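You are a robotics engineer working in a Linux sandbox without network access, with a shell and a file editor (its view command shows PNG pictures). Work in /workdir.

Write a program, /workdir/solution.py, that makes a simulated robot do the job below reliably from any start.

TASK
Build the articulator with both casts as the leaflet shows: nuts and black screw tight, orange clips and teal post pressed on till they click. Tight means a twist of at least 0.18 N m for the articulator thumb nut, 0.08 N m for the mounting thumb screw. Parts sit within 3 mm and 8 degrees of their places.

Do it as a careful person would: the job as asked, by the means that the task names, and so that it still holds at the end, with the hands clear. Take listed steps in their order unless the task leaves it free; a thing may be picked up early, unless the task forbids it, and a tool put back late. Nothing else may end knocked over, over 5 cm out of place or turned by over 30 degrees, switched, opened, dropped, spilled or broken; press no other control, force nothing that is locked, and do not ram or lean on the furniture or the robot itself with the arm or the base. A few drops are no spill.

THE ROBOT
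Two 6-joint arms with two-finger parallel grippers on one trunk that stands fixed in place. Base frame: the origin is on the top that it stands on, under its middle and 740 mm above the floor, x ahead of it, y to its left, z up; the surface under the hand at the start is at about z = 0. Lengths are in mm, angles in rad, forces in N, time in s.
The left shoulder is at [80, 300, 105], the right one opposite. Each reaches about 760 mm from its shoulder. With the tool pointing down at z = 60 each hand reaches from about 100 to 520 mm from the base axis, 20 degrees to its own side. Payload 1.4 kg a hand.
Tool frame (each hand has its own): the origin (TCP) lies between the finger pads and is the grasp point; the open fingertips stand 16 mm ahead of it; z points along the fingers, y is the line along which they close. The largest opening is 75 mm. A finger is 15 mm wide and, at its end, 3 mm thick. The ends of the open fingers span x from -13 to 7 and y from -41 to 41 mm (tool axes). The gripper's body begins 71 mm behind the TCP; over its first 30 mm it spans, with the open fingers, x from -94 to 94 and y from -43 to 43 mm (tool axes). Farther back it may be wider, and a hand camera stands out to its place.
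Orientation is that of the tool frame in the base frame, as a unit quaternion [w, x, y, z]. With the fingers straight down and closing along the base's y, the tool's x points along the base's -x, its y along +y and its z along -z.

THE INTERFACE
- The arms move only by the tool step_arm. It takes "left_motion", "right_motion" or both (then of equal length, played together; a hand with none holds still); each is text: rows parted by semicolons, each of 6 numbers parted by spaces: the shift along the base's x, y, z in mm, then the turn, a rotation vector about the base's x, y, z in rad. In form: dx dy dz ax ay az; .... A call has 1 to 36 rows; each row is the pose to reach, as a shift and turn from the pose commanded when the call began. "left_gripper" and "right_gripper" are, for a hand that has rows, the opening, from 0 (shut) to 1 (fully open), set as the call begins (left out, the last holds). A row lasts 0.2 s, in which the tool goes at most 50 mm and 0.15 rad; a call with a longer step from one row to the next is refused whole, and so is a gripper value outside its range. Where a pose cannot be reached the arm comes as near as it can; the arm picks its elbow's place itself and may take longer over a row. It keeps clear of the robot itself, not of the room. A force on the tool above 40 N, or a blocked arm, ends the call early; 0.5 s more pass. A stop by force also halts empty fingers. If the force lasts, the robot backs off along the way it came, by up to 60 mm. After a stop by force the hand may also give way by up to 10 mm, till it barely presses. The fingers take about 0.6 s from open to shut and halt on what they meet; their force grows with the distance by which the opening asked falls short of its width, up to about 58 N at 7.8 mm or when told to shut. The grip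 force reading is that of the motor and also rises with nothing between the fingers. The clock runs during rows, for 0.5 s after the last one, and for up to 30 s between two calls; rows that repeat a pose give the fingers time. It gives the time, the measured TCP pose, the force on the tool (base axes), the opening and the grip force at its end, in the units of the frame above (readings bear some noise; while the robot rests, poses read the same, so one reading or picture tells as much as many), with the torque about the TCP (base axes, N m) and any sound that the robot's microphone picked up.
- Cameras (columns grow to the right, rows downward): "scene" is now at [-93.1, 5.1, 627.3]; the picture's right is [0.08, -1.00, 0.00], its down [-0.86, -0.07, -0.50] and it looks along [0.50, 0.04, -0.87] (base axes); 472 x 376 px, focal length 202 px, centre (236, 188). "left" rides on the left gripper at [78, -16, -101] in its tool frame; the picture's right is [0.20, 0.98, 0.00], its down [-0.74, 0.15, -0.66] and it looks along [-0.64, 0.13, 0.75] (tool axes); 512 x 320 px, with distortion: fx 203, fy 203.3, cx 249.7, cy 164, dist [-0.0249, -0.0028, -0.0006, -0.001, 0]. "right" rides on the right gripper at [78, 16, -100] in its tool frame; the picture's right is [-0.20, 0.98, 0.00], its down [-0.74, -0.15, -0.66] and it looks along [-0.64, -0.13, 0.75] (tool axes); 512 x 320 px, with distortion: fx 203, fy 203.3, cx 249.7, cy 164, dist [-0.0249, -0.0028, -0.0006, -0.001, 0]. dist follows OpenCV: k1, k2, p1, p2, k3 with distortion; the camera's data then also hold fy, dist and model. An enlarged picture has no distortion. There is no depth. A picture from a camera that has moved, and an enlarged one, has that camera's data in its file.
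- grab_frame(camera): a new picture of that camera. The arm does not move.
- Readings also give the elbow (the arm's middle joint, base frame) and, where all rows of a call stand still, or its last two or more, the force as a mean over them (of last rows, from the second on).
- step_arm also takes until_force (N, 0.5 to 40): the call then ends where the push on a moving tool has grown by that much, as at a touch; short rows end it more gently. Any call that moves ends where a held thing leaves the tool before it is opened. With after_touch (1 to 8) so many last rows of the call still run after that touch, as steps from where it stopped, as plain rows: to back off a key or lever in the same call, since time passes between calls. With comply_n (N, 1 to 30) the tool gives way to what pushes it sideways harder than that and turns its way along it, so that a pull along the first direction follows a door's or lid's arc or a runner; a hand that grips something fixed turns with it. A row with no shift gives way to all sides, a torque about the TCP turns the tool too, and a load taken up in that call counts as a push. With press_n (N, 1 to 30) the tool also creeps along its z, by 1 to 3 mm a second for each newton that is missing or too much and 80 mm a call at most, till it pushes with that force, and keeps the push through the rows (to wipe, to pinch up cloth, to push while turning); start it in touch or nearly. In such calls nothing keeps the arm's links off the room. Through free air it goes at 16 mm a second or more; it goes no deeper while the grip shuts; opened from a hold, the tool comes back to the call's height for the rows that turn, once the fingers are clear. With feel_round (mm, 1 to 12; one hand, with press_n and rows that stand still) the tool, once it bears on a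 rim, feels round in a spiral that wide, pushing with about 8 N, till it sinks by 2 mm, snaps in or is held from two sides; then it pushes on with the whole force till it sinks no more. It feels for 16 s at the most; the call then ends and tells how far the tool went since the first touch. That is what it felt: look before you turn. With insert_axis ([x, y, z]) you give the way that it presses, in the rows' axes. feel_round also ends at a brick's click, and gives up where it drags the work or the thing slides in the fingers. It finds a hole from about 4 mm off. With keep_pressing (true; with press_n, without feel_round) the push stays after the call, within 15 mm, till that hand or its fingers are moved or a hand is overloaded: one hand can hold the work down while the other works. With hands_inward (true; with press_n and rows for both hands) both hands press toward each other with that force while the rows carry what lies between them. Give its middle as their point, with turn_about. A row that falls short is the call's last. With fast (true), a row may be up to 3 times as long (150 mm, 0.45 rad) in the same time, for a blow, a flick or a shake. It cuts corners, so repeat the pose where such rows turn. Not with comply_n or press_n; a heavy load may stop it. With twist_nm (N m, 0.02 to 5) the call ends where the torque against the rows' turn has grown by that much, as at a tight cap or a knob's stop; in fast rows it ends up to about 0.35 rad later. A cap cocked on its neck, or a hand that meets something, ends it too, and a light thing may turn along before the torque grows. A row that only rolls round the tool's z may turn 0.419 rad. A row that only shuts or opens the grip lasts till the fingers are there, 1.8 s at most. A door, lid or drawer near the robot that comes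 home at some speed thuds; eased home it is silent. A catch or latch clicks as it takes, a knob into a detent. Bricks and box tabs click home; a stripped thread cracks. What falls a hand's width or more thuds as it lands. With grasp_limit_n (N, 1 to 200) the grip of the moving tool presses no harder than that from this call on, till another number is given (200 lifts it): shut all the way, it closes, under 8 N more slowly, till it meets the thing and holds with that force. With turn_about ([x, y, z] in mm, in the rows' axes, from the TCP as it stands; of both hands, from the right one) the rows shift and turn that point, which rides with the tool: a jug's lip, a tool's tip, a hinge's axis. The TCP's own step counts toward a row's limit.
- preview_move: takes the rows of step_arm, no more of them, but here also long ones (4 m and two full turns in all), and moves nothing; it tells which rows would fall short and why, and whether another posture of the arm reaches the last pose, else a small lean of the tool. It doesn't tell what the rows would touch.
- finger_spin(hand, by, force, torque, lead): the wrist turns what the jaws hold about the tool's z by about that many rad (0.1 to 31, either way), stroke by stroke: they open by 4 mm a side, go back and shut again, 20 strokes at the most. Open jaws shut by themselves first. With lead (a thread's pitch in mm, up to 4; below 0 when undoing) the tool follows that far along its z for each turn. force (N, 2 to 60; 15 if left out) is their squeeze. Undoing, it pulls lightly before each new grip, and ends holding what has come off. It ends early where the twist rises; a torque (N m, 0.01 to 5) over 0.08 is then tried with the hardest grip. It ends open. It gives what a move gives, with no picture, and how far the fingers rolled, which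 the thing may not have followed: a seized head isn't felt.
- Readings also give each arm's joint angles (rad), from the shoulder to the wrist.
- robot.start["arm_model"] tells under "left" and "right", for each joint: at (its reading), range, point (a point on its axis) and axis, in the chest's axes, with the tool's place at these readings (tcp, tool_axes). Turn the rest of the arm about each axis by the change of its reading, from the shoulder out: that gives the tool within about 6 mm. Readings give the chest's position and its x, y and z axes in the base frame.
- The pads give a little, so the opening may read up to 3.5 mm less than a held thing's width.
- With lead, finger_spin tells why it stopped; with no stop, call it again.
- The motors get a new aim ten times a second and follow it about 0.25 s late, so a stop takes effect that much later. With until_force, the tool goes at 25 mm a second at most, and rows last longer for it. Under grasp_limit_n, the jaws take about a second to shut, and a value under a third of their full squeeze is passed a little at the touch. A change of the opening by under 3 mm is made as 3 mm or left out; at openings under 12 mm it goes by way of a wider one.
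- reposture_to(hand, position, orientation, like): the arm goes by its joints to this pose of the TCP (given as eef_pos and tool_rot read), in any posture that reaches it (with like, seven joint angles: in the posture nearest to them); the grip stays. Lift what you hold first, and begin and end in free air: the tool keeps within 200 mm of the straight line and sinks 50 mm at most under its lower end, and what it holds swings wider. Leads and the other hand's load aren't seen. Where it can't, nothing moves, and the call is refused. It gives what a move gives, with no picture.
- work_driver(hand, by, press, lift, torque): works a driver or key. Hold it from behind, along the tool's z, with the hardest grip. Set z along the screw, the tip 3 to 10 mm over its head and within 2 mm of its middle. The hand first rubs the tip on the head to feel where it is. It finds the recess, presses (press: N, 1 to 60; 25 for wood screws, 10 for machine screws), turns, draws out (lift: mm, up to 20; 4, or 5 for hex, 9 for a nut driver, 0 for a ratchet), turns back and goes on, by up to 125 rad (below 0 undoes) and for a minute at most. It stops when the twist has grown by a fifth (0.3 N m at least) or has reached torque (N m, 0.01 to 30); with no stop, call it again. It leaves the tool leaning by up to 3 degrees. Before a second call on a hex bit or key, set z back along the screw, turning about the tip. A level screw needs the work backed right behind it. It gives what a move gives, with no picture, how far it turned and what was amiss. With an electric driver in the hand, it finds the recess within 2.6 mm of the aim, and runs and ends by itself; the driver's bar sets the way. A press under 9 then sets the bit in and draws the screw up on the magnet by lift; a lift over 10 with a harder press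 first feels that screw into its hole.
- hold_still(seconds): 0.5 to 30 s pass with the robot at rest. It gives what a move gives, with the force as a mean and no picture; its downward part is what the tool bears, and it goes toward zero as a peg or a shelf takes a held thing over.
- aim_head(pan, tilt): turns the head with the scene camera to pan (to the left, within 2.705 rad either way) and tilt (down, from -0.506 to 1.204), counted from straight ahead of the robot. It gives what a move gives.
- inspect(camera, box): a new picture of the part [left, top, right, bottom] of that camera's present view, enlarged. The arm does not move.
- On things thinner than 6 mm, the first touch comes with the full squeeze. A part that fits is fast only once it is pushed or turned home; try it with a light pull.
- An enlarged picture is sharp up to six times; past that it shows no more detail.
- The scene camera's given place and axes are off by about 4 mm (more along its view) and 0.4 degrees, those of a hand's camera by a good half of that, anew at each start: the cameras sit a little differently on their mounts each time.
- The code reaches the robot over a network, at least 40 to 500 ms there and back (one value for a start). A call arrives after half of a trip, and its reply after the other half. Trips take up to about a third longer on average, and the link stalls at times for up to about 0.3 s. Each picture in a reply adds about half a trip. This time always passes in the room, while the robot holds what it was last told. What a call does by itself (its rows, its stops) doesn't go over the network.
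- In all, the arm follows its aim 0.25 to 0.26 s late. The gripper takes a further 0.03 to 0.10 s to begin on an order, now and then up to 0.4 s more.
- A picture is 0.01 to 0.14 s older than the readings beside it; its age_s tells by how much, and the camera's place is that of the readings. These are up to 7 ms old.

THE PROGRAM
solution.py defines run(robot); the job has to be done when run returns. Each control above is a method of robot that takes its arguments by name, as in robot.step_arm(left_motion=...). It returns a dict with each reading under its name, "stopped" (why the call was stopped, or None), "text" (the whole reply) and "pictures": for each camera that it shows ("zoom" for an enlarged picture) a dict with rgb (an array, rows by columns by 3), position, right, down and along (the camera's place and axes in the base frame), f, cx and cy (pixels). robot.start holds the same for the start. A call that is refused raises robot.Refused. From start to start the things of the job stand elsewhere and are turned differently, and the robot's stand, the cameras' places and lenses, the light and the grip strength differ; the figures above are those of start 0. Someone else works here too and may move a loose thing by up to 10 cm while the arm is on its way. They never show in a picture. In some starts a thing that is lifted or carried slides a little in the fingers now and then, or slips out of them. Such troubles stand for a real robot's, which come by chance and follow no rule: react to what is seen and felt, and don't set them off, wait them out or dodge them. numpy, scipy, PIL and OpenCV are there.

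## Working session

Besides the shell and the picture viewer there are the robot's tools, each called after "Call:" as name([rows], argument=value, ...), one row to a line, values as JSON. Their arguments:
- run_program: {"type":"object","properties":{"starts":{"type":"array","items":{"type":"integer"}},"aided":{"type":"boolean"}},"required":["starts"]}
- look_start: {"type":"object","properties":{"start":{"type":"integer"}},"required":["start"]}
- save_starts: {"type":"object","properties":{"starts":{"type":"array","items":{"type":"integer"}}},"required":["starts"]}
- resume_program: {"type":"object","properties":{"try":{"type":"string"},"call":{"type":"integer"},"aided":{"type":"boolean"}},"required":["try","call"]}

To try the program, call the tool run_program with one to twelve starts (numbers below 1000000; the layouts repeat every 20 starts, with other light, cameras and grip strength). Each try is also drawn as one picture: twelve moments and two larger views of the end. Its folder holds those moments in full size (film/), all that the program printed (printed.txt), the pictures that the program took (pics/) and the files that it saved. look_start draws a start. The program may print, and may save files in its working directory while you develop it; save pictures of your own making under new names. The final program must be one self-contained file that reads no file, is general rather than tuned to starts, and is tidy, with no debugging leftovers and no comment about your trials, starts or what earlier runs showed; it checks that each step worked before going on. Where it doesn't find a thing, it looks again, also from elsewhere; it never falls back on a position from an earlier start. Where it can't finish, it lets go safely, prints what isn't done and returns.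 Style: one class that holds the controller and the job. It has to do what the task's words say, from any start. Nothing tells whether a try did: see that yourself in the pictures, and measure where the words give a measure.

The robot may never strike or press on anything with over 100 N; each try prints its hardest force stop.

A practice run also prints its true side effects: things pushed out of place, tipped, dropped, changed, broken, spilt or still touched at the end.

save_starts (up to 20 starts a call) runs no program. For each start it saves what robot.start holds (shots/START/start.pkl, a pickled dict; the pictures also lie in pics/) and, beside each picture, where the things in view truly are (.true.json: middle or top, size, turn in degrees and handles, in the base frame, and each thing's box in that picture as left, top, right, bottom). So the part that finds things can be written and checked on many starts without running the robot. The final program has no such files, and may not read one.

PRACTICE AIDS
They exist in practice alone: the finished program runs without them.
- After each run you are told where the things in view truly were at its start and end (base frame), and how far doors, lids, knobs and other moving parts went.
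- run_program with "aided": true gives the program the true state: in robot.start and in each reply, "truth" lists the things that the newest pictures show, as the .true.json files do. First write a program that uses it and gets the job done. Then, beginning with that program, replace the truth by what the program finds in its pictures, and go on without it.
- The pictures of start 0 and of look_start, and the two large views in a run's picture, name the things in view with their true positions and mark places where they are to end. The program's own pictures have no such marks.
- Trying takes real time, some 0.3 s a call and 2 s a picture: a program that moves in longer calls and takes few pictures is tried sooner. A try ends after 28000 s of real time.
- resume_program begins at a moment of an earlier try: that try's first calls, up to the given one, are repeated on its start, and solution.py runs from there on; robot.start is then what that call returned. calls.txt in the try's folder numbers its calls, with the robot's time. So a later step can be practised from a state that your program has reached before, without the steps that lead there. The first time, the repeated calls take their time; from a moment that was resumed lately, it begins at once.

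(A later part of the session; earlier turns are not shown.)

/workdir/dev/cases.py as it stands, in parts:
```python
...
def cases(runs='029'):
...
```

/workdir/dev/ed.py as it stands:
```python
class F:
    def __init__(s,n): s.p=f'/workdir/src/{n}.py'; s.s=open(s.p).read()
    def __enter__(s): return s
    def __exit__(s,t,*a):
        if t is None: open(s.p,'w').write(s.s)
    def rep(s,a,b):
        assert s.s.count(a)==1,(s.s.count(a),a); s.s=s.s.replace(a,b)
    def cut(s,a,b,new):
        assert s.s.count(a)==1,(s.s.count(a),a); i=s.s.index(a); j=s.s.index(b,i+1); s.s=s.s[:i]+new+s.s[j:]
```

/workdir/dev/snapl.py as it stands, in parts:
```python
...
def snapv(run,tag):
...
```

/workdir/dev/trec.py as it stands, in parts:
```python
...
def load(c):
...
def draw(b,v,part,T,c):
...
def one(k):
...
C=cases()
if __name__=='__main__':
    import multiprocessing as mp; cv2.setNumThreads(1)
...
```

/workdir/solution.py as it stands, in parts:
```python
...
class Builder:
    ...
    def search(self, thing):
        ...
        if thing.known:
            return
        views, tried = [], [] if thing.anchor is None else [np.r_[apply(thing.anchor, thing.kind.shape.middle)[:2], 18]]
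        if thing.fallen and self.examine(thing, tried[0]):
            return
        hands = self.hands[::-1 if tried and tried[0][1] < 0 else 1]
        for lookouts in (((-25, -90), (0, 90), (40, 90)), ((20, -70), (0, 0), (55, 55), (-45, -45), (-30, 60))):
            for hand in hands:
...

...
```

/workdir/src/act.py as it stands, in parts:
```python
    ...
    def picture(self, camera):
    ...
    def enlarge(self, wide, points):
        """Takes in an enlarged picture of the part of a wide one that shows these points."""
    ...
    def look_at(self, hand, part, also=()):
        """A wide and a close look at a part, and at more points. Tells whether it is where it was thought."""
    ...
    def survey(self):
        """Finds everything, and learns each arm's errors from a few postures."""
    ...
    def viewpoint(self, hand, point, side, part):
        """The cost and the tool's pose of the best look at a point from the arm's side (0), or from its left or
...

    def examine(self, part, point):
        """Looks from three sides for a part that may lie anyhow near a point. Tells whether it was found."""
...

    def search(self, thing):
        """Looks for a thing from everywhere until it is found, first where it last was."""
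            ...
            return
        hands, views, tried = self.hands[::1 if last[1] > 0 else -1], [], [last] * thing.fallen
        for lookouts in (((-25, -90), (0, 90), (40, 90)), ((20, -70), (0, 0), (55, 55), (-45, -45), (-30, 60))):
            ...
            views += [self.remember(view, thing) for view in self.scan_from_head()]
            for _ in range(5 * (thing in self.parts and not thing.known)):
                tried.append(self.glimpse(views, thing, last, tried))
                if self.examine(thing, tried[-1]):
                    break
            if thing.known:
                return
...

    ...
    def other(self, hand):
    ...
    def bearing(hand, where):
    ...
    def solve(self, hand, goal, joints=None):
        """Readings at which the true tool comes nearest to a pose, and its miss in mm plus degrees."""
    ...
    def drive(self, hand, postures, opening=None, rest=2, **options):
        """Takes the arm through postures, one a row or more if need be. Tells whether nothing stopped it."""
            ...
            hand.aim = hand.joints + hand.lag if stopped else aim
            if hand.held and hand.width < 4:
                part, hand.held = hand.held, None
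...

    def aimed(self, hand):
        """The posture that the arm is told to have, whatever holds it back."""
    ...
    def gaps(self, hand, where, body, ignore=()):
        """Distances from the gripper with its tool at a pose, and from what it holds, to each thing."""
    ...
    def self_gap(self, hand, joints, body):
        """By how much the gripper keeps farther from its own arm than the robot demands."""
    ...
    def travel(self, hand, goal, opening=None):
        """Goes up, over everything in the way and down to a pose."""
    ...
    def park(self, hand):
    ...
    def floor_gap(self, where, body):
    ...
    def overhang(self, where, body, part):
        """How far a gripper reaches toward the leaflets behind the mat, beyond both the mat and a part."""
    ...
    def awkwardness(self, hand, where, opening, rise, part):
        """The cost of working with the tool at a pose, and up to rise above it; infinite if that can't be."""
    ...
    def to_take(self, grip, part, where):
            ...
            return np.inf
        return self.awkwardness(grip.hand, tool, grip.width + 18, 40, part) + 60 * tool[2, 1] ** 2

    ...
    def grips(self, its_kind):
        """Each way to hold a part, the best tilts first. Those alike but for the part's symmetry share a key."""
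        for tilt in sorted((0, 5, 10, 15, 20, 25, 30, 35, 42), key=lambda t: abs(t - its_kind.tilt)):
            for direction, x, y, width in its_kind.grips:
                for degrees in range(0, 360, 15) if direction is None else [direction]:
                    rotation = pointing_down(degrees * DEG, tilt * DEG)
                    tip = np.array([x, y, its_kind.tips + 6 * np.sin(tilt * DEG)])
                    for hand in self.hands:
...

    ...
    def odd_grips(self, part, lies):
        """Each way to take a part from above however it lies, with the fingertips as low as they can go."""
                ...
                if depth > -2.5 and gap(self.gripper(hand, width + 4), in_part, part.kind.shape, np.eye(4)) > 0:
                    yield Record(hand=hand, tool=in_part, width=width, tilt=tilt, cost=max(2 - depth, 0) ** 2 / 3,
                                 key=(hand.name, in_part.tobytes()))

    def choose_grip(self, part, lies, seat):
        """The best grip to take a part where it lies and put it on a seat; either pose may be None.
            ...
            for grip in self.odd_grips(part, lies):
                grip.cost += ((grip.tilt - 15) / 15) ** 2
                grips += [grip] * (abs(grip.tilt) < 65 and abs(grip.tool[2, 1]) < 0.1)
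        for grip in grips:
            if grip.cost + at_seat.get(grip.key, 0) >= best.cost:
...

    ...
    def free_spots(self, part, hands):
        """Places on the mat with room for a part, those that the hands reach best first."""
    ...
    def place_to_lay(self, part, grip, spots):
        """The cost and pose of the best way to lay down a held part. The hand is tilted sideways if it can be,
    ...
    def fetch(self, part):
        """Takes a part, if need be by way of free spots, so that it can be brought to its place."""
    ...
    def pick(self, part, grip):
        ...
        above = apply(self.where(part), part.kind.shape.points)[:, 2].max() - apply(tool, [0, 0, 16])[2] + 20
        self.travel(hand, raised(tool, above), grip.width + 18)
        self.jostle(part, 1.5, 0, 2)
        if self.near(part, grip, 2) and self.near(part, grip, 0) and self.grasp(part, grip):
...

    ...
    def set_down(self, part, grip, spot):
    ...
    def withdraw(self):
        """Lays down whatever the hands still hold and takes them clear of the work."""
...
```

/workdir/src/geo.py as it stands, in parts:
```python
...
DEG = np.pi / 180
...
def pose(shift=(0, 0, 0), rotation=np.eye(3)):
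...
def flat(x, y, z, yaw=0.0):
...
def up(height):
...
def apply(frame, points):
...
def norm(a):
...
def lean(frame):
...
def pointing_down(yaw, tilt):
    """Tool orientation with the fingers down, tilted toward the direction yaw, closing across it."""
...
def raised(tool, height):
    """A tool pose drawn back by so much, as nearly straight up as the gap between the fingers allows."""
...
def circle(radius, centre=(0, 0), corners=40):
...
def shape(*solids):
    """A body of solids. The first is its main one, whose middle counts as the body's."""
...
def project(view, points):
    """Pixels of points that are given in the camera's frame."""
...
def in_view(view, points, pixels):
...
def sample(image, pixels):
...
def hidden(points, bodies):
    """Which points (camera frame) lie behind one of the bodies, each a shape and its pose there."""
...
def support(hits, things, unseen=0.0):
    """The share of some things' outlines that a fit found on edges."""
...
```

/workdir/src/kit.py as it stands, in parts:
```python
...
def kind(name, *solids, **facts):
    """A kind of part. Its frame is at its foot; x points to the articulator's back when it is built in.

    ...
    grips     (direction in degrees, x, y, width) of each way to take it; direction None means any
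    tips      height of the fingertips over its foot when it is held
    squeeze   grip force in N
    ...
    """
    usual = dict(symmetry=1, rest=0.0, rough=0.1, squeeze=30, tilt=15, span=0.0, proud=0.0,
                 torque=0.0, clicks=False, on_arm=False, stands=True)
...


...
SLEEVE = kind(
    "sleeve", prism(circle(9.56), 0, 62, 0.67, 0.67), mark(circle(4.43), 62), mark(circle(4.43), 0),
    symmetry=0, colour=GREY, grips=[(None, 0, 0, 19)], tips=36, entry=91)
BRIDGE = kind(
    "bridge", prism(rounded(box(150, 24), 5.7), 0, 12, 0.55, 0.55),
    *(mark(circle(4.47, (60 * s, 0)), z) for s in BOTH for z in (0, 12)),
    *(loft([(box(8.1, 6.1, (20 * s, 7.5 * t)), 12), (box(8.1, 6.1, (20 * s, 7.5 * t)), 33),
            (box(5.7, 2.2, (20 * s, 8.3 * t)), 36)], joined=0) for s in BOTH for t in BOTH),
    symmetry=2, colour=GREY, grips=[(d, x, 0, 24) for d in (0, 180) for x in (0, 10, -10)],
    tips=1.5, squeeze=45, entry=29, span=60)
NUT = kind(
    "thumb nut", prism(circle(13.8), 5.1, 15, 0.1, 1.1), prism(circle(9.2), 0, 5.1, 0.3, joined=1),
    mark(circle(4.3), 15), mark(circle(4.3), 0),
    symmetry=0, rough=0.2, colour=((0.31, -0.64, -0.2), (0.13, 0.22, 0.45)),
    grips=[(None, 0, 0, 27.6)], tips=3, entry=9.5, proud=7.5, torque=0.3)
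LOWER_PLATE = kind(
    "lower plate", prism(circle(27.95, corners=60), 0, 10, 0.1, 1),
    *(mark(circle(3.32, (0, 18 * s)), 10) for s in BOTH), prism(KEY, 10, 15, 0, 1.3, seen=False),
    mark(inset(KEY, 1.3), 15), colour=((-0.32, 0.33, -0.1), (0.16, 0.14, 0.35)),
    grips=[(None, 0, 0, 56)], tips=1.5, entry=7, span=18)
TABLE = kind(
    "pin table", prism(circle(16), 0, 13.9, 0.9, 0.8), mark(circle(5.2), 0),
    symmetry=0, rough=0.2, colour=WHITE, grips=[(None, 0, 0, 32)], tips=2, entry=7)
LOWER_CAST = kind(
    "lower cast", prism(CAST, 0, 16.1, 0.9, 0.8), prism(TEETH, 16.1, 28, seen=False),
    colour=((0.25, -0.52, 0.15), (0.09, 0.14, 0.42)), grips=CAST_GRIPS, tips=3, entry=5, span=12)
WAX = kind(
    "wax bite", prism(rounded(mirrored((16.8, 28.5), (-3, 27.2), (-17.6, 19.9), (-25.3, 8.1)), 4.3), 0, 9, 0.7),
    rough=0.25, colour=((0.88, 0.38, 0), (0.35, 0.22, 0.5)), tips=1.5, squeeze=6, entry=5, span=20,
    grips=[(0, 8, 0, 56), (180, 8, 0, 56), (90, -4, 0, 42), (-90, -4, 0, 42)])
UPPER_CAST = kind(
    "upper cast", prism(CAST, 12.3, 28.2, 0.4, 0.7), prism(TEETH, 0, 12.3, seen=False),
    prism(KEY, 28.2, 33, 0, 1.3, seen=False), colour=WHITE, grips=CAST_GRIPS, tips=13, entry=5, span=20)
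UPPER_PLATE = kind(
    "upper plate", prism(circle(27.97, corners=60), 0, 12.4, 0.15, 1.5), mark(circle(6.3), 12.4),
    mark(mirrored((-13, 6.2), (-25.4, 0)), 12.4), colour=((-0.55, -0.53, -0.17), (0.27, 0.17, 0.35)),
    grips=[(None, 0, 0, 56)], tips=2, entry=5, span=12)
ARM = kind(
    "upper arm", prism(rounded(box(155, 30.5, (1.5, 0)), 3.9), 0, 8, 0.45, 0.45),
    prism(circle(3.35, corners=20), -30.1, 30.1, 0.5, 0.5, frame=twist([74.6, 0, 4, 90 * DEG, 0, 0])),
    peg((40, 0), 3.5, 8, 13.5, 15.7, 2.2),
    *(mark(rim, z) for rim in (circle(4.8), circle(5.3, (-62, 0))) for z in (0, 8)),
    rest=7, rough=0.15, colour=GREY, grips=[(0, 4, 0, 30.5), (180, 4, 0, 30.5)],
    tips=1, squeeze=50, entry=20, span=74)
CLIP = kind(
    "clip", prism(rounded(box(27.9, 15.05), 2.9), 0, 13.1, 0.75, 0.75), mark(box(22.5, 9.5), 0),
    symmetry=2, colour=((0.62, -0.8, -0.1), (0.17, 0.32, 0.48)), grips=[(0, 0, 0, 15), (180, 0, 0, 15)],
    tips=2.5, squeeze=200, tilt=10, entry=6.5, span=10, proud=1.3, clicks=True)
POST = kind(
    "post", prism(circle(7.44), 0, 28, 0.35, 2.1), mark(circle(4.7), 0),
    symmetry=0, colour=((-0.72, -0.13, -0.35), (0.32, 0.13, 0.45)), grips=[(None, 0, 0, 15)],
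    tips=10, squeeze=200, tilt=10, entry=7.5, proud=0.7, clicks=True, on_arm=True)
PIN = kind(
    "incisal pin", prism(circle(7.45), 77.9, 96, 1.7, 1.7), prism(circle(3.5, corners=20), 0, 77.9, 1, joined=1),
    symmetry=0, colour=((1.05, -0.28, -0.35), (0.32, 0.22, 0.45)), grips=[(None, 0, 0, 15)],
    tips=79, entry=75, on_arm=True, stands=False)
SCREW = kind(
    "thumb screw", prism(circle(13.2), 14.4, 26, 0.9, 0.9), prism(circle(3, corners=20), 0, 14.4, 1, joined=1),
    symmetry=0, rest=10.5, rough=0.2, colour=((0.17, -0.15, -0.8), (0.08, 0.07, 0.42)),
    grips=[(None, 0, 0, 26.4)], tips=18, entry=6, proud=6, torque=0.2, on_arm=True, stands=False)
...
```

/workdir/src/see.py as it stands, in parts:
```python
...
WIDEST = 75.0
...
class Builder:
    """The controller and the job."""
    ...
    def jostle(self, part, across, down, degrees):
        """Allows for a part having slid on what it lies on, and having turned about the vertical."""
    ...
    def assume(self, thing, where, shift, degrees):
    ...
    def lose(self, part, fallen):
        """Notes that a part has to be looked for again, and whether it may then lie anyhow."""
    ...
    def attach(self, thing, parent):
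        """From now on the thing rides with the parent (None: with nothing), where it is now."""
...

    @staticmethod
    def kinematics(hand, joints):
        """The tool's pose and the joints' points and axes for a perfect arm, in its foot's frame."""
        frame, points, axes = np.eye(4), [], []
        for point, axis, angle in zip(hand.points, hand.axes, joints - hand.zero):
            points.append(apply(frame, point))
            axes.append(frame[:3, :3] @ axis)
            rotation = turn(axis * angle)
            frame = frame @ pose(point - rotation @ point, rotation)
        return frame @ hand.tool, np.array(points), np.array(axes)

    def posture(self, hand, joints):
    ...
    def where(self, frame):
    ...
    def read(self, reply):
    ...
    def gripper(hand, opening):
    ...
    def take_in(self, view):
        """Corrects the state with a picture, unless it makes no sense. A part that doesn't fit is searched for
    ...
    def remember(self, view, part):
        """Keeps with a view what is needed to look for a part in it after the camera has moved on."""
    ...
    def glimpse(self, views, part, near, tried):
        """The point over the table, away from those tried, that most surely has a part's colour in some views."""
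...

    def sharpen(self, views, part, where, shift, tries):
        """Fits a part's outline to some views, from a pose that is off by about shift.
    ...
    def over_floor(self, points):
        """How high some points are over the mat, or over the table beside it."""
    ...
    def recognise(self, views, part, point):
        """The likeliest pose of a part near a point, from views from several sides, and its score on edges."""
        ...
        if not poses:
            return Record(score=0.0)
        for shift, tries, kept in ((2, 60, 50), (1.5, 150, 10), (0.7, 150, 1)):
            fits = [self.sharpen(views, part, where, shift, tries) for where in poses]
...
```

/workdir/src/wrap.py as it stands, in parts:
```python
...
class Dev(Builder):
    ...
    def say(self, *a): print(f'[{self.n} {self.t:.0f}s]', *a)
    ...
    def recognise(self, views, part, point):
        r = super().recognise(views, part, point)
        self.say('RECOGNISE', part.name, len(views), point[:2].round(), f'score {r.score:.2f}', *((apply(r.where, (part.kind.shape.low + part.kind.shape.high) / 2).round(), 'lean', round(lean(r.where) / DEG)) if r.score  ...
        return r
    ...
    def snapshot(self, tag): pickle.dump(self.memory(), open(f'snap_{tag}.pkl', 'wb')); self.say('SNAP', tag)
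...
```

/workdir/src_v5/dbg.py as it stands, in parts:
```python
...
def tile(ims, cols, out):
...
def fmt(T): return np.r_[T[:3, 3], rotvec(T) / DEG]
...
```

```bash
cd /workdir && python3 - <<'E'
exec(open('/workdir/dev/ed.py').read())
with F('act') as f:
    f.rep('''                grip.cost += ((grip.tilt - 15) / 15) ** 2
                grips += [grip] * (abs(grip.tilt) < 65 and abs(grip.tool[2, 1]) < 0.1)
''','''                if abs(grip.tilt) < 65 and abs(grip.tool[2, 1]) < 0.1:
                    grip.cost += ((grip.tilt - 15) / 15) ** 2
                    grips.append(grip)
''')
E
OMP_NUM_THREADS=1 OPENBLAS_NUM_THREADS=1 timeout 575 python3 dev/tplan.py 2>&1 | tail -52
```

```text
0 post s0.60 fp0.00/0 sleeve (2:0.18 L90 3s  cost 25 left w 15 lean 90 -> 5 tilts 42 45 to [191.  -8.] 2s
1 upper arm s0.69 fp0.47/64 thumb nut:0.54 L90 2s 
2 upper cas s0.81 fp0.00/0 bridge (3:0.45 L29 0s  right yaw 57 tilt 44 cost 2.2 0.4s take seat
4 bridge s0.69 fp0.58/197 lower cas:0.51 L38 0s  left yaw -35 tilt 45 cost 18.2 0.3s take seat
6 incisal p s0.58 fp0.37/62 lower cas:0.59 L94 1s 
7 clip s0.73 fp0.39/75 thumb nut:0.64 L2 0s  left yaw 0 tilt 25 cost 4.1 0.2s take seat
8 pin table s0.77 fp0.64/114 sleeve (1:0.60 L1 2s  right yaw 56 tilt 16 cost 4.9 2.3s take seat
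9 upper arm s0.72 fp0.44/62 clip (13):0.49 L2 1s 
10 upper cas s0.80 fp0.51/135 post (15):0.59 L1 1s  right yaw 61 tilt 14 cost 1.8 0.6s take seat
12 incisal p s0.52 fp0.21/138 sleeve (1:0.15 L91 1s  left yaw -176 tilt 41 cost 6.2 0.7s take seat
13 post s0.59 fp0.44/108 pin table:0.62 L94 5s  cost 44 left w 28 lean 94 -> 90 tilts 18 30 to [234. -25.] 4s
14 thumb scr s0.70 fp0.41/96 thumb nut:0.57 L1 5s  left yaw 43 tilt 16 cost 0.9 5.0s take seat
15 sleeve s0.72 fp0.00/0 upper pla:0.51 L0 2s  left yaw -57 tilt 15 cost 2.1 2.3s take seat
16 sleeve s0.74 fp0.74/62 bridge (3:0.44 L89 4s  cost 3 left w 19 lean 89 -> 0 tilts 49 40 to [333. 267.] 3s
17 upper pla s0.60 fp0.64/137 clip (14):0.61 L47 0s  left yaw -84 tilt 47 cost 5.1 0.4s take seat
18 pin table s0.76 fp0.47/118 thumb nut:0.50 L3 2s  left yaw -67 tilt 12 cost 4.7 2.1s take seat
19 incisal p s0.60 fp0.00/0 lower cas:0.60 L90 1s  left yaw -84 tilt 30 cost 21.7 0.7s take seat
20 pin table s0.79 fp0.64/125 lower pla:0.49 L0 3s  right yaw 49 tilt 15 cost 4.9 2.5s take seat
21 sleeve s0.67 fp0.41/168 thumb nut:0.54 L0 2s  left yaw -100 tilt 15 cost 2.1 1.8s take seat
22 sleeve s0.78 fp0.45/92 post (15):0.57 L71 6s  cost 21 right w 19 lean 71 -> 5 tilts 21 50 to [191. -89.] 4s
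23 sleeve s0.79 fp0.00/0 thumb nut:0.54 L109 6s  cost 23 right w 19 lean 109 -> 175 tilts 21 50 to [230. -92.] 4s
24 bridge s0.73 fp0.51/154 upper pla:0.58 L39 1s  left yaw -20 tilt 39 cost 24.9 0.7s take seat
25 thumb scr s0.77 fp0.51/78 upper cas:0.61 L2 5s  left yaw 23 tilt 14 cost 1.0 4.6s take seat
26 upper arm s0.70 fp0.46/155 upper cas:0.46 L2 0s  left yaw 0 tilt 2 cost 13.3 0.1s take seat
27 thumb nut s0.68 fp0.00/0 upper cas:0.73 L1 2s  right yaw 37 tilt 14 cost 2.3 2.4s take seat
29 wax bite s0.67 fp0.68/146 pin table:0.52 L1 2s 
30 clip s0.71 fp0.50/87 upper arm:0.44 L2 0s  left yaw 0 tilt 20 cost 2.6 0.1s take seat
32 pin table s0.80 fp0.60/89 clip (14):0.73 L153 5s  cost 48 right w 32 lean 153 -> 90 tilts 24 40 to [206. -55.] 4s
34 clip s0.70 fp0.66/63 upper arm:0.43 L1 0s  left yaw 0 tilt 21 cost 2.4 0.1s take seat
35 lower cas s0.69 fp0.59/155 bridge (3:0.50 L1 0s  left yaw -58 tilt 15 cost 1.8 0.5s take seat
36 thumb nut s0.68 fp0.78/130 sleeve (1:0.77 L1 2s  right yaw 39 tilt 15 cost 2.2 2.2s take seat
37 upper arm s0.72 fp0.51/73 upper cas:0.56 L57 0s 
38 upper arm s0.79 fp0.49/135 thumb scr:0.54 L10 1s 
39 upper pla s0.62 fp0.50/137 upper cas:0.46 L1 1s  left yaw -61 tilt 14 cost 2.1 1.4s take seat
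40 wax bite s0.70 fp0.58/127 incisal p:0.36 L15 0s  left yaw 1 tilt 28 cost 3.6 0.3s take seat
41 clip s0.78 fp0.42/86 post (15):0.54 L1 0s  left yaw -1 tilt 14 cost 5.0 0.3s take seat
42 bridge s0.55 fp0.60/176 lower pla:0.51 L46 1s  left yaw -51 tilt 56 cost 6.5 0.6s take seat
43 incisal p s0.65 fp0.48/132 lower pla:0.54 L86 3s  cost 47 left w 15 lean 86 -> 90 tilts 34 30 to [153. -49.] 2s
44 clip s0.59 fp0.00/0 lower pla:0.62 L60 1s changeover 31.3 [297.85 312.82   8.    -0.    -0.    60.18]
45 lower pla s0.60 fp0.62/145 sleeve (1:0.65 L12 2s  left yaw -90 tilt 27 cost 5.5 1.9s take seat
46 upper cas s0.82 fp0.57/134 sleeve (2:0.39 L1 0s  right yaw 54 tilt 15 cost 1.9 0.4s take seat
48 incisal p s0.56 fp0.49/118 sleeve (1:0.57 L90 1s  left yaw -96 tilt 48 cost 47.2 0.5s take seat
50 sleeve s0.74 fp0.42/149 clip (14):0.61 L71 0s  left yaw -159 tilt 37 cost 12.4 0.5s take seat
51 pin table s0.79 fp0.59/108 wax bite :0.56 L1 2s  right yaw -7 tilt 21 cost 6.1 1.6s take seat
52 clip s0.70 fp0.00/0 lower cas:0.52 L3 0s  left yaw -1 tilt 22 cost 3.2 0.2s take seat
53 wax bite s0.63 fp0.00/0 thumb nut:0.51 L1 0s  left yaw -90 tilt 16 cost 2.0 0.2s take seat
54 thumb nut s0.66 fp0.61/94 clip (14):0.55 L3 3s  right yaw 30 tilt 21 cost 2.6 2.5s take seat
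55 post s0.56 fp0.26/57 clip (14):0.67 L0 2s  left yaw -107 tilt 10 cost 1.9 1.9s take seat
56 sleeve s0.68 fp0.46/115 lower pla:0.59 L0 2s  left yaw -87 tilt 15 cost 1.8 2.1s take seat
57 lower cas s0.72 fp0.41/113 upper cas:0.56 L12 0s  left yaw -90 tilt 27 cost 1.8 0.4s take seat
```

```bash
cd /workdir && cat > dev/twhy.py <<'E'
exec(open('/workdir/dev/trec.py').read().split("def one(")[0])
import collections
C=cases(); ims=[]
def why(b,g,part,lies):
    hand=g.hand; where=lies@g.tool; body=b.gripper(hand,g.width+18)
    if norm(where[:2,3]-b.other(hand).foot.anchor[:2,3])<220: return 'other'
    if b.overhang(where,body,part)>25: return 'over'
    if b.floor_gap(where,body)<-1: return 'floor'
    j,m=b.solve(hand,where)
    if m>.3: return 'ik'
    if b.solve(hand,up(40)@where,j)[1]>.3: return 'ik2'
    if b.self_gap(hand,j,body)<-7.5: return 'self'
    T=[t for t in b.things if t.anchor is not None and t not in(part,b.mat)]; G=b.gaps(hand,where,body,(part,b.mat))
    return T[G.argmin()].name if G.min()<.5 else 'ok'
for k in map(int,sys.argv[1].split(',')):
    c=C[k]; b,views=load(c); part=b.parts[c.i]; r=pickle.load(open(f'/tmp/rec_{k}.pkl','rb')); b.assume(part,r.where,(0,0,0),(0,0,0))
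    print(k,part.name,fmt(r.where).round(),'low',b.over_floor(apply(r.where,part.kind.shape.points)).min().round(1),dict(collections.Counter(why(b,g,part,r.where) for g in b.odd_grips(part,r.where))),dict(collections.Counter(why(b,g,part,r.where) for g in b.grips(part.kind))))
    ims+=[draw(b,v,part,r.where,c) for v in views[:3]]
tile(ims,6,'/tmp/m.png')
E
python3 dev/twhy.py 1,6,9,29,37,38,13,43
```

```text
1 upper arm (12) [232. 242.  31.  90.  -6.   3.] low 0.2 {'ik': 18, 'other': 37, 'self': 4, 'sleeve (1)': 6, 'ok': 9} {'floor': 18, 'other': 18}
6 incisal pin (16) [154. 440.   8.  92.  59. -88.] low -5.3 {'self': 23, 'other': 42, 'ik': 17, 'ik2': 2} {'floor': 216, 'other': 216}
9 upper arm (12) [247. 341.   8.   2.   0.  -1.] low -1.4 {'ik2': 2, 'other': 34, 'bridge (3)': 9, 'self': 6, 'ik': 16, 'over': 1} {'self': 6, 'other': 18, 'ik': 8, 'bridge (3)': 3, 'over': 1}
29 wax bite (9) [ 241. -259.    8.   -1.   -0.   61.] low 0.0 {'other': 112, 'lower plate (6)': 18, 'upper cast (10)': 15, 'ik': 37, 'upper plate (11)': 42} {'other': 36, 'lower plate (6)': 9, 'ik': 18, 'upper plate (11)': 9}
37 upper arm (12) [240. 253.  27.  56.  -6.  -0.] low 0.9 {} {'floor': 18, 'other': 18}
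38 upper arm (12) [248. 359.  14.  10.  -0.   1.] low 1.6 {'ik2': 2, 'other': 38, 'bridge (3)': 9, 'self': 8, 'ik': 16, 'over': 3} {'self': 6, 'other': 18, 'ik': 8, 'bridge (3)': 3, 'over': 1}
13 post (15) [ 183.  214.   16. -103.   34.   87.] low -1.0 {'base': 8, 'other': 136, 'ok': 35, 'self': 36, 'ik': 49, 'ik2': 3, 'bridge (3)': 2, 'sleeve (2)': 3} {'floor': 216, 'other': 216}
43 incisal pin (16) [ 253.  342.   10.  120.   20. -130.] low -0.9 {'ok': 12, 'other': 108, 'self': 37, 'ik': 58, 'ik2': 1} {'floor': 214, 'other': 216, 'ik': 2}
```

View /tmp/m.png

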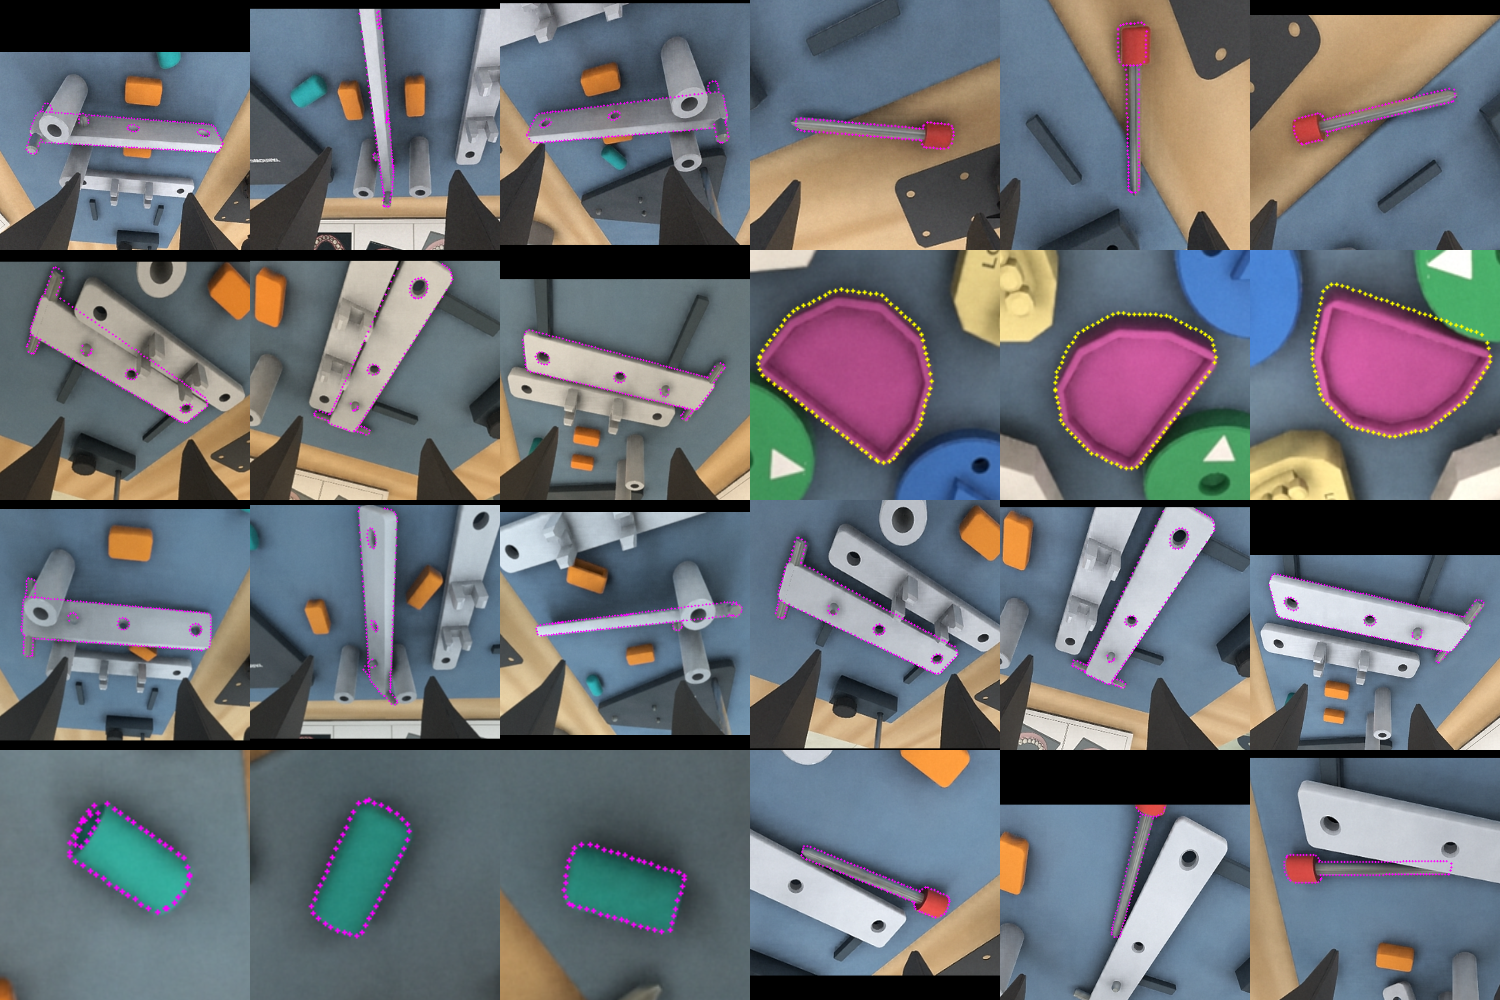

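```bash
cd /workdir && cat > /tmp/e3.py <<'E'
exec(open('/workdir/dev/ed.py').read())
with F('kit') as f:
    f.rep('''    tips      height''','''    spare     more such ways, with their heights, for a part that is hard to get at
    tips      height''')
    f.rep("usual = dict(symmetry=1, rest=0.0, rough=0.1, squeeze=30,","usual = dict(symmetry=1, rest=0.0, rough=0.1, spare=[], squeeze=30,")
    f.rep("    tips=1.5, squeeze=45, entry=29, span=60)","    spare=[(d, x, 0, 24, 6) for d in (0, 180) for x in (40, -40)], tips=1.5, squeeze=45, entry=29, span=60)")
    f.rep("    tips=1, squeeze=50, entry=20, span=74)","    spare=[(d, x, 0, 30.5, 4) for d in (0, 180) for x in (35, -30)], tips=1, squeeze=50, entry=20, span=74)")
    f.rep("    tips=79, entry=75,","    spare=[(None, 0, 0, 7, z) for z in (55, 25)], tips=79, entry=75,")
with F('act') as f:
    f.rep('''        for direction, x, y, width in its_kind.grips:
            for yaw in level + np.arange(0, 360, 15) * DEG if direction is None else [direction * DEG]:
                yield flat(x, y, body.middle[2], yaw), width
''','''        for direction, x, y, width, z in [(*grip, body.middle[2]) for grip in its_kind.grips] + its_kind.spare:
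            for yaw in level + np.arange(0, 360, 15) * DEG if direction is None else [direction * DEG]:
                yield flat(x, y, z, yaw), width
''')
    f.rep("yield Record(hand=hand, tool=in_part, width=width, tilt=tilt, cost=max(2 - depth, 0) ** 2 / 3,\n                                 key=(hand.name, in_part.tobytes()))",
          "cost = max(2 - depth, 0) ** 2 / 3 + norm(pinch[:3, 3] - part.kind.shape.middle) / 5\n                    yield Record(hand=hand, tool=in_part, width=width, tilt=tilt, cost=cost, key=in_part.tobytes() + hand.name.encode())")
    f.rep("hand.held and hand.width < 4","hand.held and hand.width < 2.5")
    f.rep("self.awkwardness(grip.hand, tool, grip.width + 18, 40, part)","self.awkwardness(grip.hand, tool, grip.width + 10, 40, part)")
    f.rep('''        self.travel(hand, raised(tool, above), grip.width + 18)
''','''        opening = next((opening for opening in (grip.width + 18, grip.width + 14) if self.gaps(
            hand, tool, self.gripper(hand, opening), (part, self.mat)).min() > 2), grip.width + 10)
        self.travel(hand, raised(tool, above), opening)
''')
with F('see') as f:
    f.rep('''    def sharpen(self''','''    @staticmethod
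    def colour_share(views, part, where):
        """From 0 to 1: how far a part's own colour shows where it would be in some views."""
        main, shares = part.kind.shape.solids[0].points, []
        for view, inward in product(views, (0.15, 0.5)):
            points = apply(view.back @ where, main + inward * (part.kind.shape.middle - main))
            pixels = project(view, points)
            shares += list(sample(view.colours, pixels)[in_view(view, points, pixels) & ~hidden(points, view.bodies)])
        return np.sum(shares) / max(len(shares), 2 * len(main))

    def sharpen(self''')
E
python3 /tmp/e3.py; cat > dev/tfp.py <<'E'
exec(open('/workdir/dev/trec.py').read().split("def one(")[0])
C=cases()
def rate(c,i,r,views,known=None):
    if not r.score: return '-'
    b,v=snapv(c.run,c.z[-1]); part=b.parts[i]
    if known is not None: b.assume(b.parts[c.i],known,(.3,.3,.3),(.3,.3,.3))
    b.assume(part,r.where,(0,0,0),(0,0,0)); b.jostle(part,1,.5,2); Builder.take_in(b,v)
    return f"{r.score:.2f} c{b.colour_share(views,part,r.where):.2f} u{support(v.hits,[part]):.2f}"
def one(k):
    c=C[k]; b,views=load(c); part=b.parts[c.i]
    r=pickle.load(open(f'/tmp/rec_{k}.pkl','rb')); s=rate(c,c.i,r,views)
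    o=[p for p in b.parts if p.known and p.kind is not part.kind and norm(b.where(p)[:2,3]-c.point[:2])>110]; o=[p for p in o if p.kind.colour[0][0]<.3 and p.kind.colour[0][0]>0] if k%2 else o; o=b.parts.index(o[k%len(o)])
    vs=[]
    for tag in c.z:
        bb,v=snapv(c.run,tag); bb.assume(bb.parts[c.i],r.where,(0,0,0),(0,0,0)); vs.append(bb.remember(v,bb.parts[o]))
    r2=Builder.recognise(bb,vs,bb.parts[o],c.point)
    return f"{k} {short(part.name)} {s} | {short(b.parts[o].name)} {rate(c,o,r2,vs,r.where)}"
if __name__=='__main__':
    import multiprocessing as mp; cv2.setNumThreads(1); os.chdir('/tmp')
    ks=[k for k,c in enumerate(C) if c.true is not None and norm(c.true[:2]-c.point[:2])<42]
    R=mp.get_context('fork').Pool(2).map(one,ks,1)
    for a,b in zip(R[::2],R[1::2]): print(a.ljust(62),b)
E
OMP_NUM_THREADS=1 OPENBLAS_NUM_THREADS=1 timeout 575 python3 dev/tfp.py 2>&1 | tail -52
```

```text
0 pos15 0.60 c0.99 u0.98 | sle2 0.18 c0.00 u0.00               1 upp12 0.69 c0.94 u0.81 | low8 0.50 c0.39 u0.00
2 upp10 0.81 c1.00 u0.99 | bri3 0.45 c0.01 u0.00               4 bri3 0.69 c0.91 u0.89 | low8 0.51 c0.23 u0.44
6 inc16 0.58 c0.94 u0.76 | low8 0.59 c0.03 u0.00               7 cli13 0.73 c0.98 u1.00 | low8 0.49 c0.06 u0.00
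8 pin7 0.77 c1.00 u1.00 | sle1 0.60 c0.00 u0.00                9 upp12 0.72 c0.97 u0.90 | thu17 0.79 c0.01 u0.00
10 upp10 0.80 c1.00 u1.00 | pos15 0.59 c0.13 u0.00             12 inc16 0.52 c0.92 u0.86 | sle1 0.15 c0.00 u0.00
13 pos15 0.59 c1.00 u0.98 | pin7 0.62 c0.01 u0.00              14 thu17 0.70 c0.93 u0.98 | thu5 0.57 c0.01 u0.00
15 sle1 0.72 c0.97 u1.00 | bri3 0.53 c0.00 u0.00               16 sle2 0.74 c0.99 u1.00 | bri3 0.44 c0.20 u0.62
17 upp11 0.60 c0.92 u0.93 | low8 0.66 c0.02 u0.00              18 pin7 0.76 c0.98 u1.00 | thu5 0.50 c0.05 u0.00
19 inc16 0.60 c0.94 u0.83 | upp10 0.60 c0.00 u1.00             20 pin7 0.79 c1.00 u1.00 | low6 0.49 c0.01 u0.00
21 sle2 0.67 c0.90 u0.98 | upp10 0.59 c0.02 u0.00              22 sle1 0.78 c1.00 u1.00 | pos15 0.57 c0.06 u0.00
23 sle1 0.79 c1.00 u1.00 | upp12 0.50 c0.00 u0.00              24 bri3 0.73 c0.99 u0.87 | upp11 0.58 c0.15 u0.00
25 thu17 0.77 c0.99 u1.00 | upp10 0.61 c0.04 u0.00             26 upp12 0.70 c0.95 u0.83 | upp10 0.46 c0.66 u0.69
27 thu5 0.68 c0.92 u0.97 | upp10 0.73 c0.20 u0.94              29 wax9 0.67 c0.97 u0.89 | thu17 0.65 c0.37 u0.00
30 cli13 0.71 c1.00 u1.00 | upp12 0.44 c0.15 u0.83             32 pin7 0.80 c0.97 u1.00 | cli14 0.73 c0.11 u0.83
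34 cli14 0.70 c1.00 u1.00 | upp12 0.43 c0.00 u0.00             35 low8 0.69 c0.97 u1.00 | sle1 0.50 c0.00 u0.59
36 thu5 0.68 c0.92 u0.99 | sle1 0.77 c0.12 u0.97               37 upp12 0.72 c0.96 u0.86 | upp10 0.56 c0.24 u0.37
38 upp12 0.79 c0.98 u0.96 | thu17 0.54 c0.15 u0.47             39 upp11 0.62 c0.94 u0.94 | low8 0.43 c0.01 u0.48
40 wax9 0.70 c0.98 u0.93 | inc16 0.36 c0.05 u0.81              41 cli13 0.78 c1.00 u1.00 | thu17 0.31 c0.40 u0.32
42 bri3 0.55 c0.90 u0.44 | low6 0.51 c0.06 u0.38               43 inc16 0.65 c0.90 u0.70 | upp10 0.47 c0.88 u0.19
44 cli14 0.59 c0.86 u0.00 | low6 0.62 c0.03 u0.00              45 low6 0.60 c0.96 u0.76 | low8 0.56 c0.01 u0.67
46 upp10 0.82 c1.00 u1.00 | sle2 0.39 c0.05 u0.66              48 inc16 0.56 c0.98 u0.71 | sle1 0.57 c0.00 u0.00
50 sle1 0.74 c1.00 u1.00 | cli14 0.61 c0.05 u0.00              51 pin7 0.79 c0.99 u1.00 | sle2 0.51 c0.02 u0.52
52 cli13 0.70 c0.98 u1.00 | low8 0.52 c0.01 u0.56              53 wax9 0.63 c0.99 u1.00 | upp10 0.59 c0.00 u0.95
54 thu5 0.66 c0.97 u0.92 | cli14 0.55 c0.06 u0.00              55 pos15 0.56 c0.99 u0.98 | sle2 0.47 c0.29 u0.00
56 sle2 0.68 c0.99 u0.94 | low6 0.59 c0.00 u0.00               57 low8 0.72 c0.96 u1.00 | bri3 0.47 c0.00 u0.00
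```

```bash
cd /workdir && cat > /tmp/e4.py <<'E'
exec(open('/workdir/dev/ed.py').read())
with F('act') as f:
    f.cut('''    def examine(self, part, point):''','''    def search(self''','''    def circle_round(self, part, point):
        """Close views of a point from three sides, and the hand that took them."""
        self.assume(part, pose(point - part.kind.shape.middle), (0, 0, 0), (0, 0, 0))
        part.known, views = False, []
        plans = [(hand, [self.viewpoint(hand, point, side, part) for side in (1, 0, -1)]) for hand in self.hands]
        hand, plan = min(plans, key=lambda pair: sum(min(cost, 60) for cost, _ in pair[1]))
        self.park(self.other(hand))
        around = point + np.c_[circle(min(part.kind.shape.radius, 60) + 45, corners=8), np.zeros(8)]
        for where in (where for cost, where in plan if cost < np.inf):
            self.travel(hand, where, WIDEST)
            views.append(self.remember(self.enlarge(self.picture(hand.camera), around), part))
        return views, hand

    def examine(self, part, point):
        """Looks for a part that may lie anyhow near a point. Tells whether it was found."""
        for _ in range(3):
            views, hand = self.circle_round(part, point)
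            found = self.recognise(views, part, point) if views else None
            share = self.colour_share(views, part, found.where) if found else 0
            if share < 0.5:
                break
            aim, point = point, apply(found.where, part.kind.shape.middle)
            if share > 0.7 and found.score > 0.48 and norm((point - aim)[:2]) < 50:
                self.assume(part, found.where, (0, 0, 0), (0, 0, 0))
                self.jostle(part, 1, 0.5, 2)
                part.fallen, part.known = True, self.look_at(hand, part)
                if part.known:
                    break
        return part.known

''')
    f.rep("hands, views, tried = self.hands[::1 if last[1] > 0 else -1], [], [last] * thing.fallen","hands, views = self.hands[::1 if last[1] > 0 else -1], []")
    f.rep('''            for _ in range(5 * (thing in self.parts and not thing.known)):
                tried.append(self.glimpse(views, thing, last, tried))
                if self.examine(thing, tried[-1]):
                    break
''','''            tried = []
            while thing in self.parts and not thing.known and len(tried) < 5:
                tried.append(self.glimpse(views, thing, last, tried))
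                self.examine(thing, tried[-1])
''')
with F('see') as f:
    f.rep("            return Record(score=0.0)\n","            return None\n")
with F('wrap') as f:
    f.rep("point[:2].round(), f'score {r.score:.2f}', *((apply(r.where, (part.kind.shape.low + part.kind.shape.high) / 2).round(), 'lean', round(lean(r.where) / DEG)) if r.score else ()))",
          "point[:2].round(), *((f'score {r.score:.2f} share {self.colour_share(views, part, r.where):.2f}', apply(r.where, (part.kind.shape.low + part.kind.shape.high) / 2).round(), 'lean', round(lean(r.where) / DEG)) if r else ()))")
E
python3 /tmp/e4.py; cat > dev/tgl.py <<'E'
exec(open('/workdir/dev/trec.py').read().split("def one(")[0])
C=cases()
def one(k):
    c=C[k]; views=[]
    for tag in c.w:
        b,v=snapv(c.run,tag); views.append(b.remember(v,b.parts[c.i]))
    part=b.parts[c.i]; tried=[]; t=time.process_time()
    for n in range(5):
        tried.append(b.glimpse(views,part,c.true+[100,100,0],tried))
        if norm((tried[-1]-c.true)[:2])<(45 if part.kind not in(PIN,ARM,BRIDGE) else 70): break
    return f"{k} {short(part.name)} {n}"+(str([tuple(int(x) for x in p[:2]) for p in tried[:-1]]) if n else ''),(time.process_time()-t)/(n+1)
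if __name__=='__main__':
    import multiprocessing as mp; cv2.setNumThreads(1); os.chdir('/tmp')
    R=mp.get_context('fork').Pool(2).map(one,[k for k,c in enumerate(C) if c.true is not None],1)
    print(' | '.join(r[0] for r in R),R[0][1])
E
OMP_NUM_THREADS=1 OPENBLAS_NUM_THREADS=1 timeout 575 python3 dev/tgl.py 2>&1 | tail
```

```text
0 pos15 0 | 1 upp12 0 | 2 upp10 1[(428, -192)] | 3 bri3 0 | 4 bri3 0 | 5 inc16 0 | 6 inc16 0 | 7 cli13 0 | 8 pin7 0 | 9 upp12 1[(324, 352)] | 10 upp10 0 | 11 inc16 0 | 12 inc16 0 | 13 pos15 0 | 14 thu17 0 | 15 sle1 0 | 16 sle2 1[(364, 208)] | 17 upp11 0 | 18 pin7 0 | 19 inc16 0 | 20 pin7 0 | 21 sle2 0 | 22 sle1 0 | 23 sle1 0 | 24 bri3 1[(424, 220)] | 25 thu17 0 | 26 upp12 1[(324, 300)] | 27 thu5 0 | 28 wax9 0 | 29 wax9 0 | 30 cli13 0 | 31 pin7 0 | 32 pin7 0 | 33 cli14 0 | 34 cli14 0 | 35 low8 0 | 36 thu5 0 | 37 upp12 0 | 38 upp12 1[(324, 372)] | 39 upp11 0 | 40 wax9 0 | 41 cli13 0 | 42 bri3 0 | 43 inc16 0 | 44 cli14 1[(204, 144)] | 45 low6 0 | 46 upp10 0 | 47 inc16 0 | 48 inc16 0 | 49 sle1 0 | 50 sle1 0 | 51 pin7 0 | 52 cli13 0 | 53 wax9 0 | 54 thu5 0 | 55 pos15 0 | 56 sle2 0 | 57 low8 0 0.126299208
```

```bash
cd /workdir && cat > src/x_rec.py <<'E'

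WORD = dict(zip([k.name for k in (SLEEVE,BRIDGE,NUT,LOWER_PLATE,TABLE,LOWER_CAST,WAX,UPPER_CAST,UPPER_PLATE,ARM,CLIP,POST,PIN,SCREW)],'sleeve,bridge,thumb nut,lower mounting,pin table,lower study,wax,upper study,upper mounting,upper arm,clip,post,incisal,screw'.split(',')))
def true_now(b, part):
    for l in b.log[::-1]:
        T = l[2].get('truth')
        if T: return [(t.get('centre'), t.get('tilt')) for t in (T['things'] if isinstance(T, dict) else T) if WORD[part.kind.name] in t.get('name', '')]
def tumble(b, part, grip, rng, tilt):
    hand = grip.hand
    for spot in b.free_spots(part, [hand])[:20]:
        for side in rng.permutation([90, -90]):
            T = pose(spot[:3, 3] + [0, 0, 40], pointing_down(b.bearing(hand, spot) + side * DEG, tilt * DEG))
            T = up(max(8 - b.floor_gap(T, hand.body), 0)) @ T
            if b.awkwardness(hand, T, grip.width + 18, 0, part) < 30:
                b.travel(hand, T); b.attach(part, None); hand.held = None; b.lose(part, True)
                b.drive(hand, [b.aimed(hand)], grip.width + 15, rest=4); b.say('TUMBLED', part.name, T[:3, 3].round()); return
    raise RuntimeError('no tumble')
def experiment(b):
    rng = np.random.default_rng(int(b.robot.start['pictures']['scene']['rgb'].sum()))
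    b.survey()
    for k in (POST, PIN, SCREW): k.on_arm = False
    old = Dev.examine
    def ex(self, part, point): r = old(self, part, point); self.say('  examined', r, true_now(self, part)); return r
    Dev.examine = ex
    w = np.array([2, 2, .7, 2, 2, 1, 3, .7, .7, 1, 1, 0, 2, 2, 4, 0, 0.]); order = sorted(rng.choice(17, N_DROPS, False, w / w.sum()))
    for i in order:
        part = b.parts[i]
        try:
            if not part.known: continue
            grip = b.choose_grip(part, b.where(part), None)
            if grip.cost == np.inf or not b.pick(part, grip): continue
            tumble(b, part, grip, rng, rng.choice([-60, -75, -85]))
            grip = b.fetch(part)
            b.say('RECOVERED', part.name, true_now(b, part), 'lean', round(lean(b.where(part)) / DEG))
            spots = b.free_spots(part, [grip.hand]); spots = [s for s in spots if abs(s[1, 3]) > 200] or spots
            b.set_down(part, grip, b.place_to_lay(part, grip, spots[:10])[1])
        except (RuntimeError, InterruptedError, TypeError) as e:
            b.say('TROUBLE', part.name, e); b.snapshot(f't{i}'); b.withdraw()
    for hand in b.hands: b.park(hand)
    print(' ' * 2500)
N_DROPS = 4
E
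python3 dev/make.py --exp x_rec
```

```text
(no output)
```

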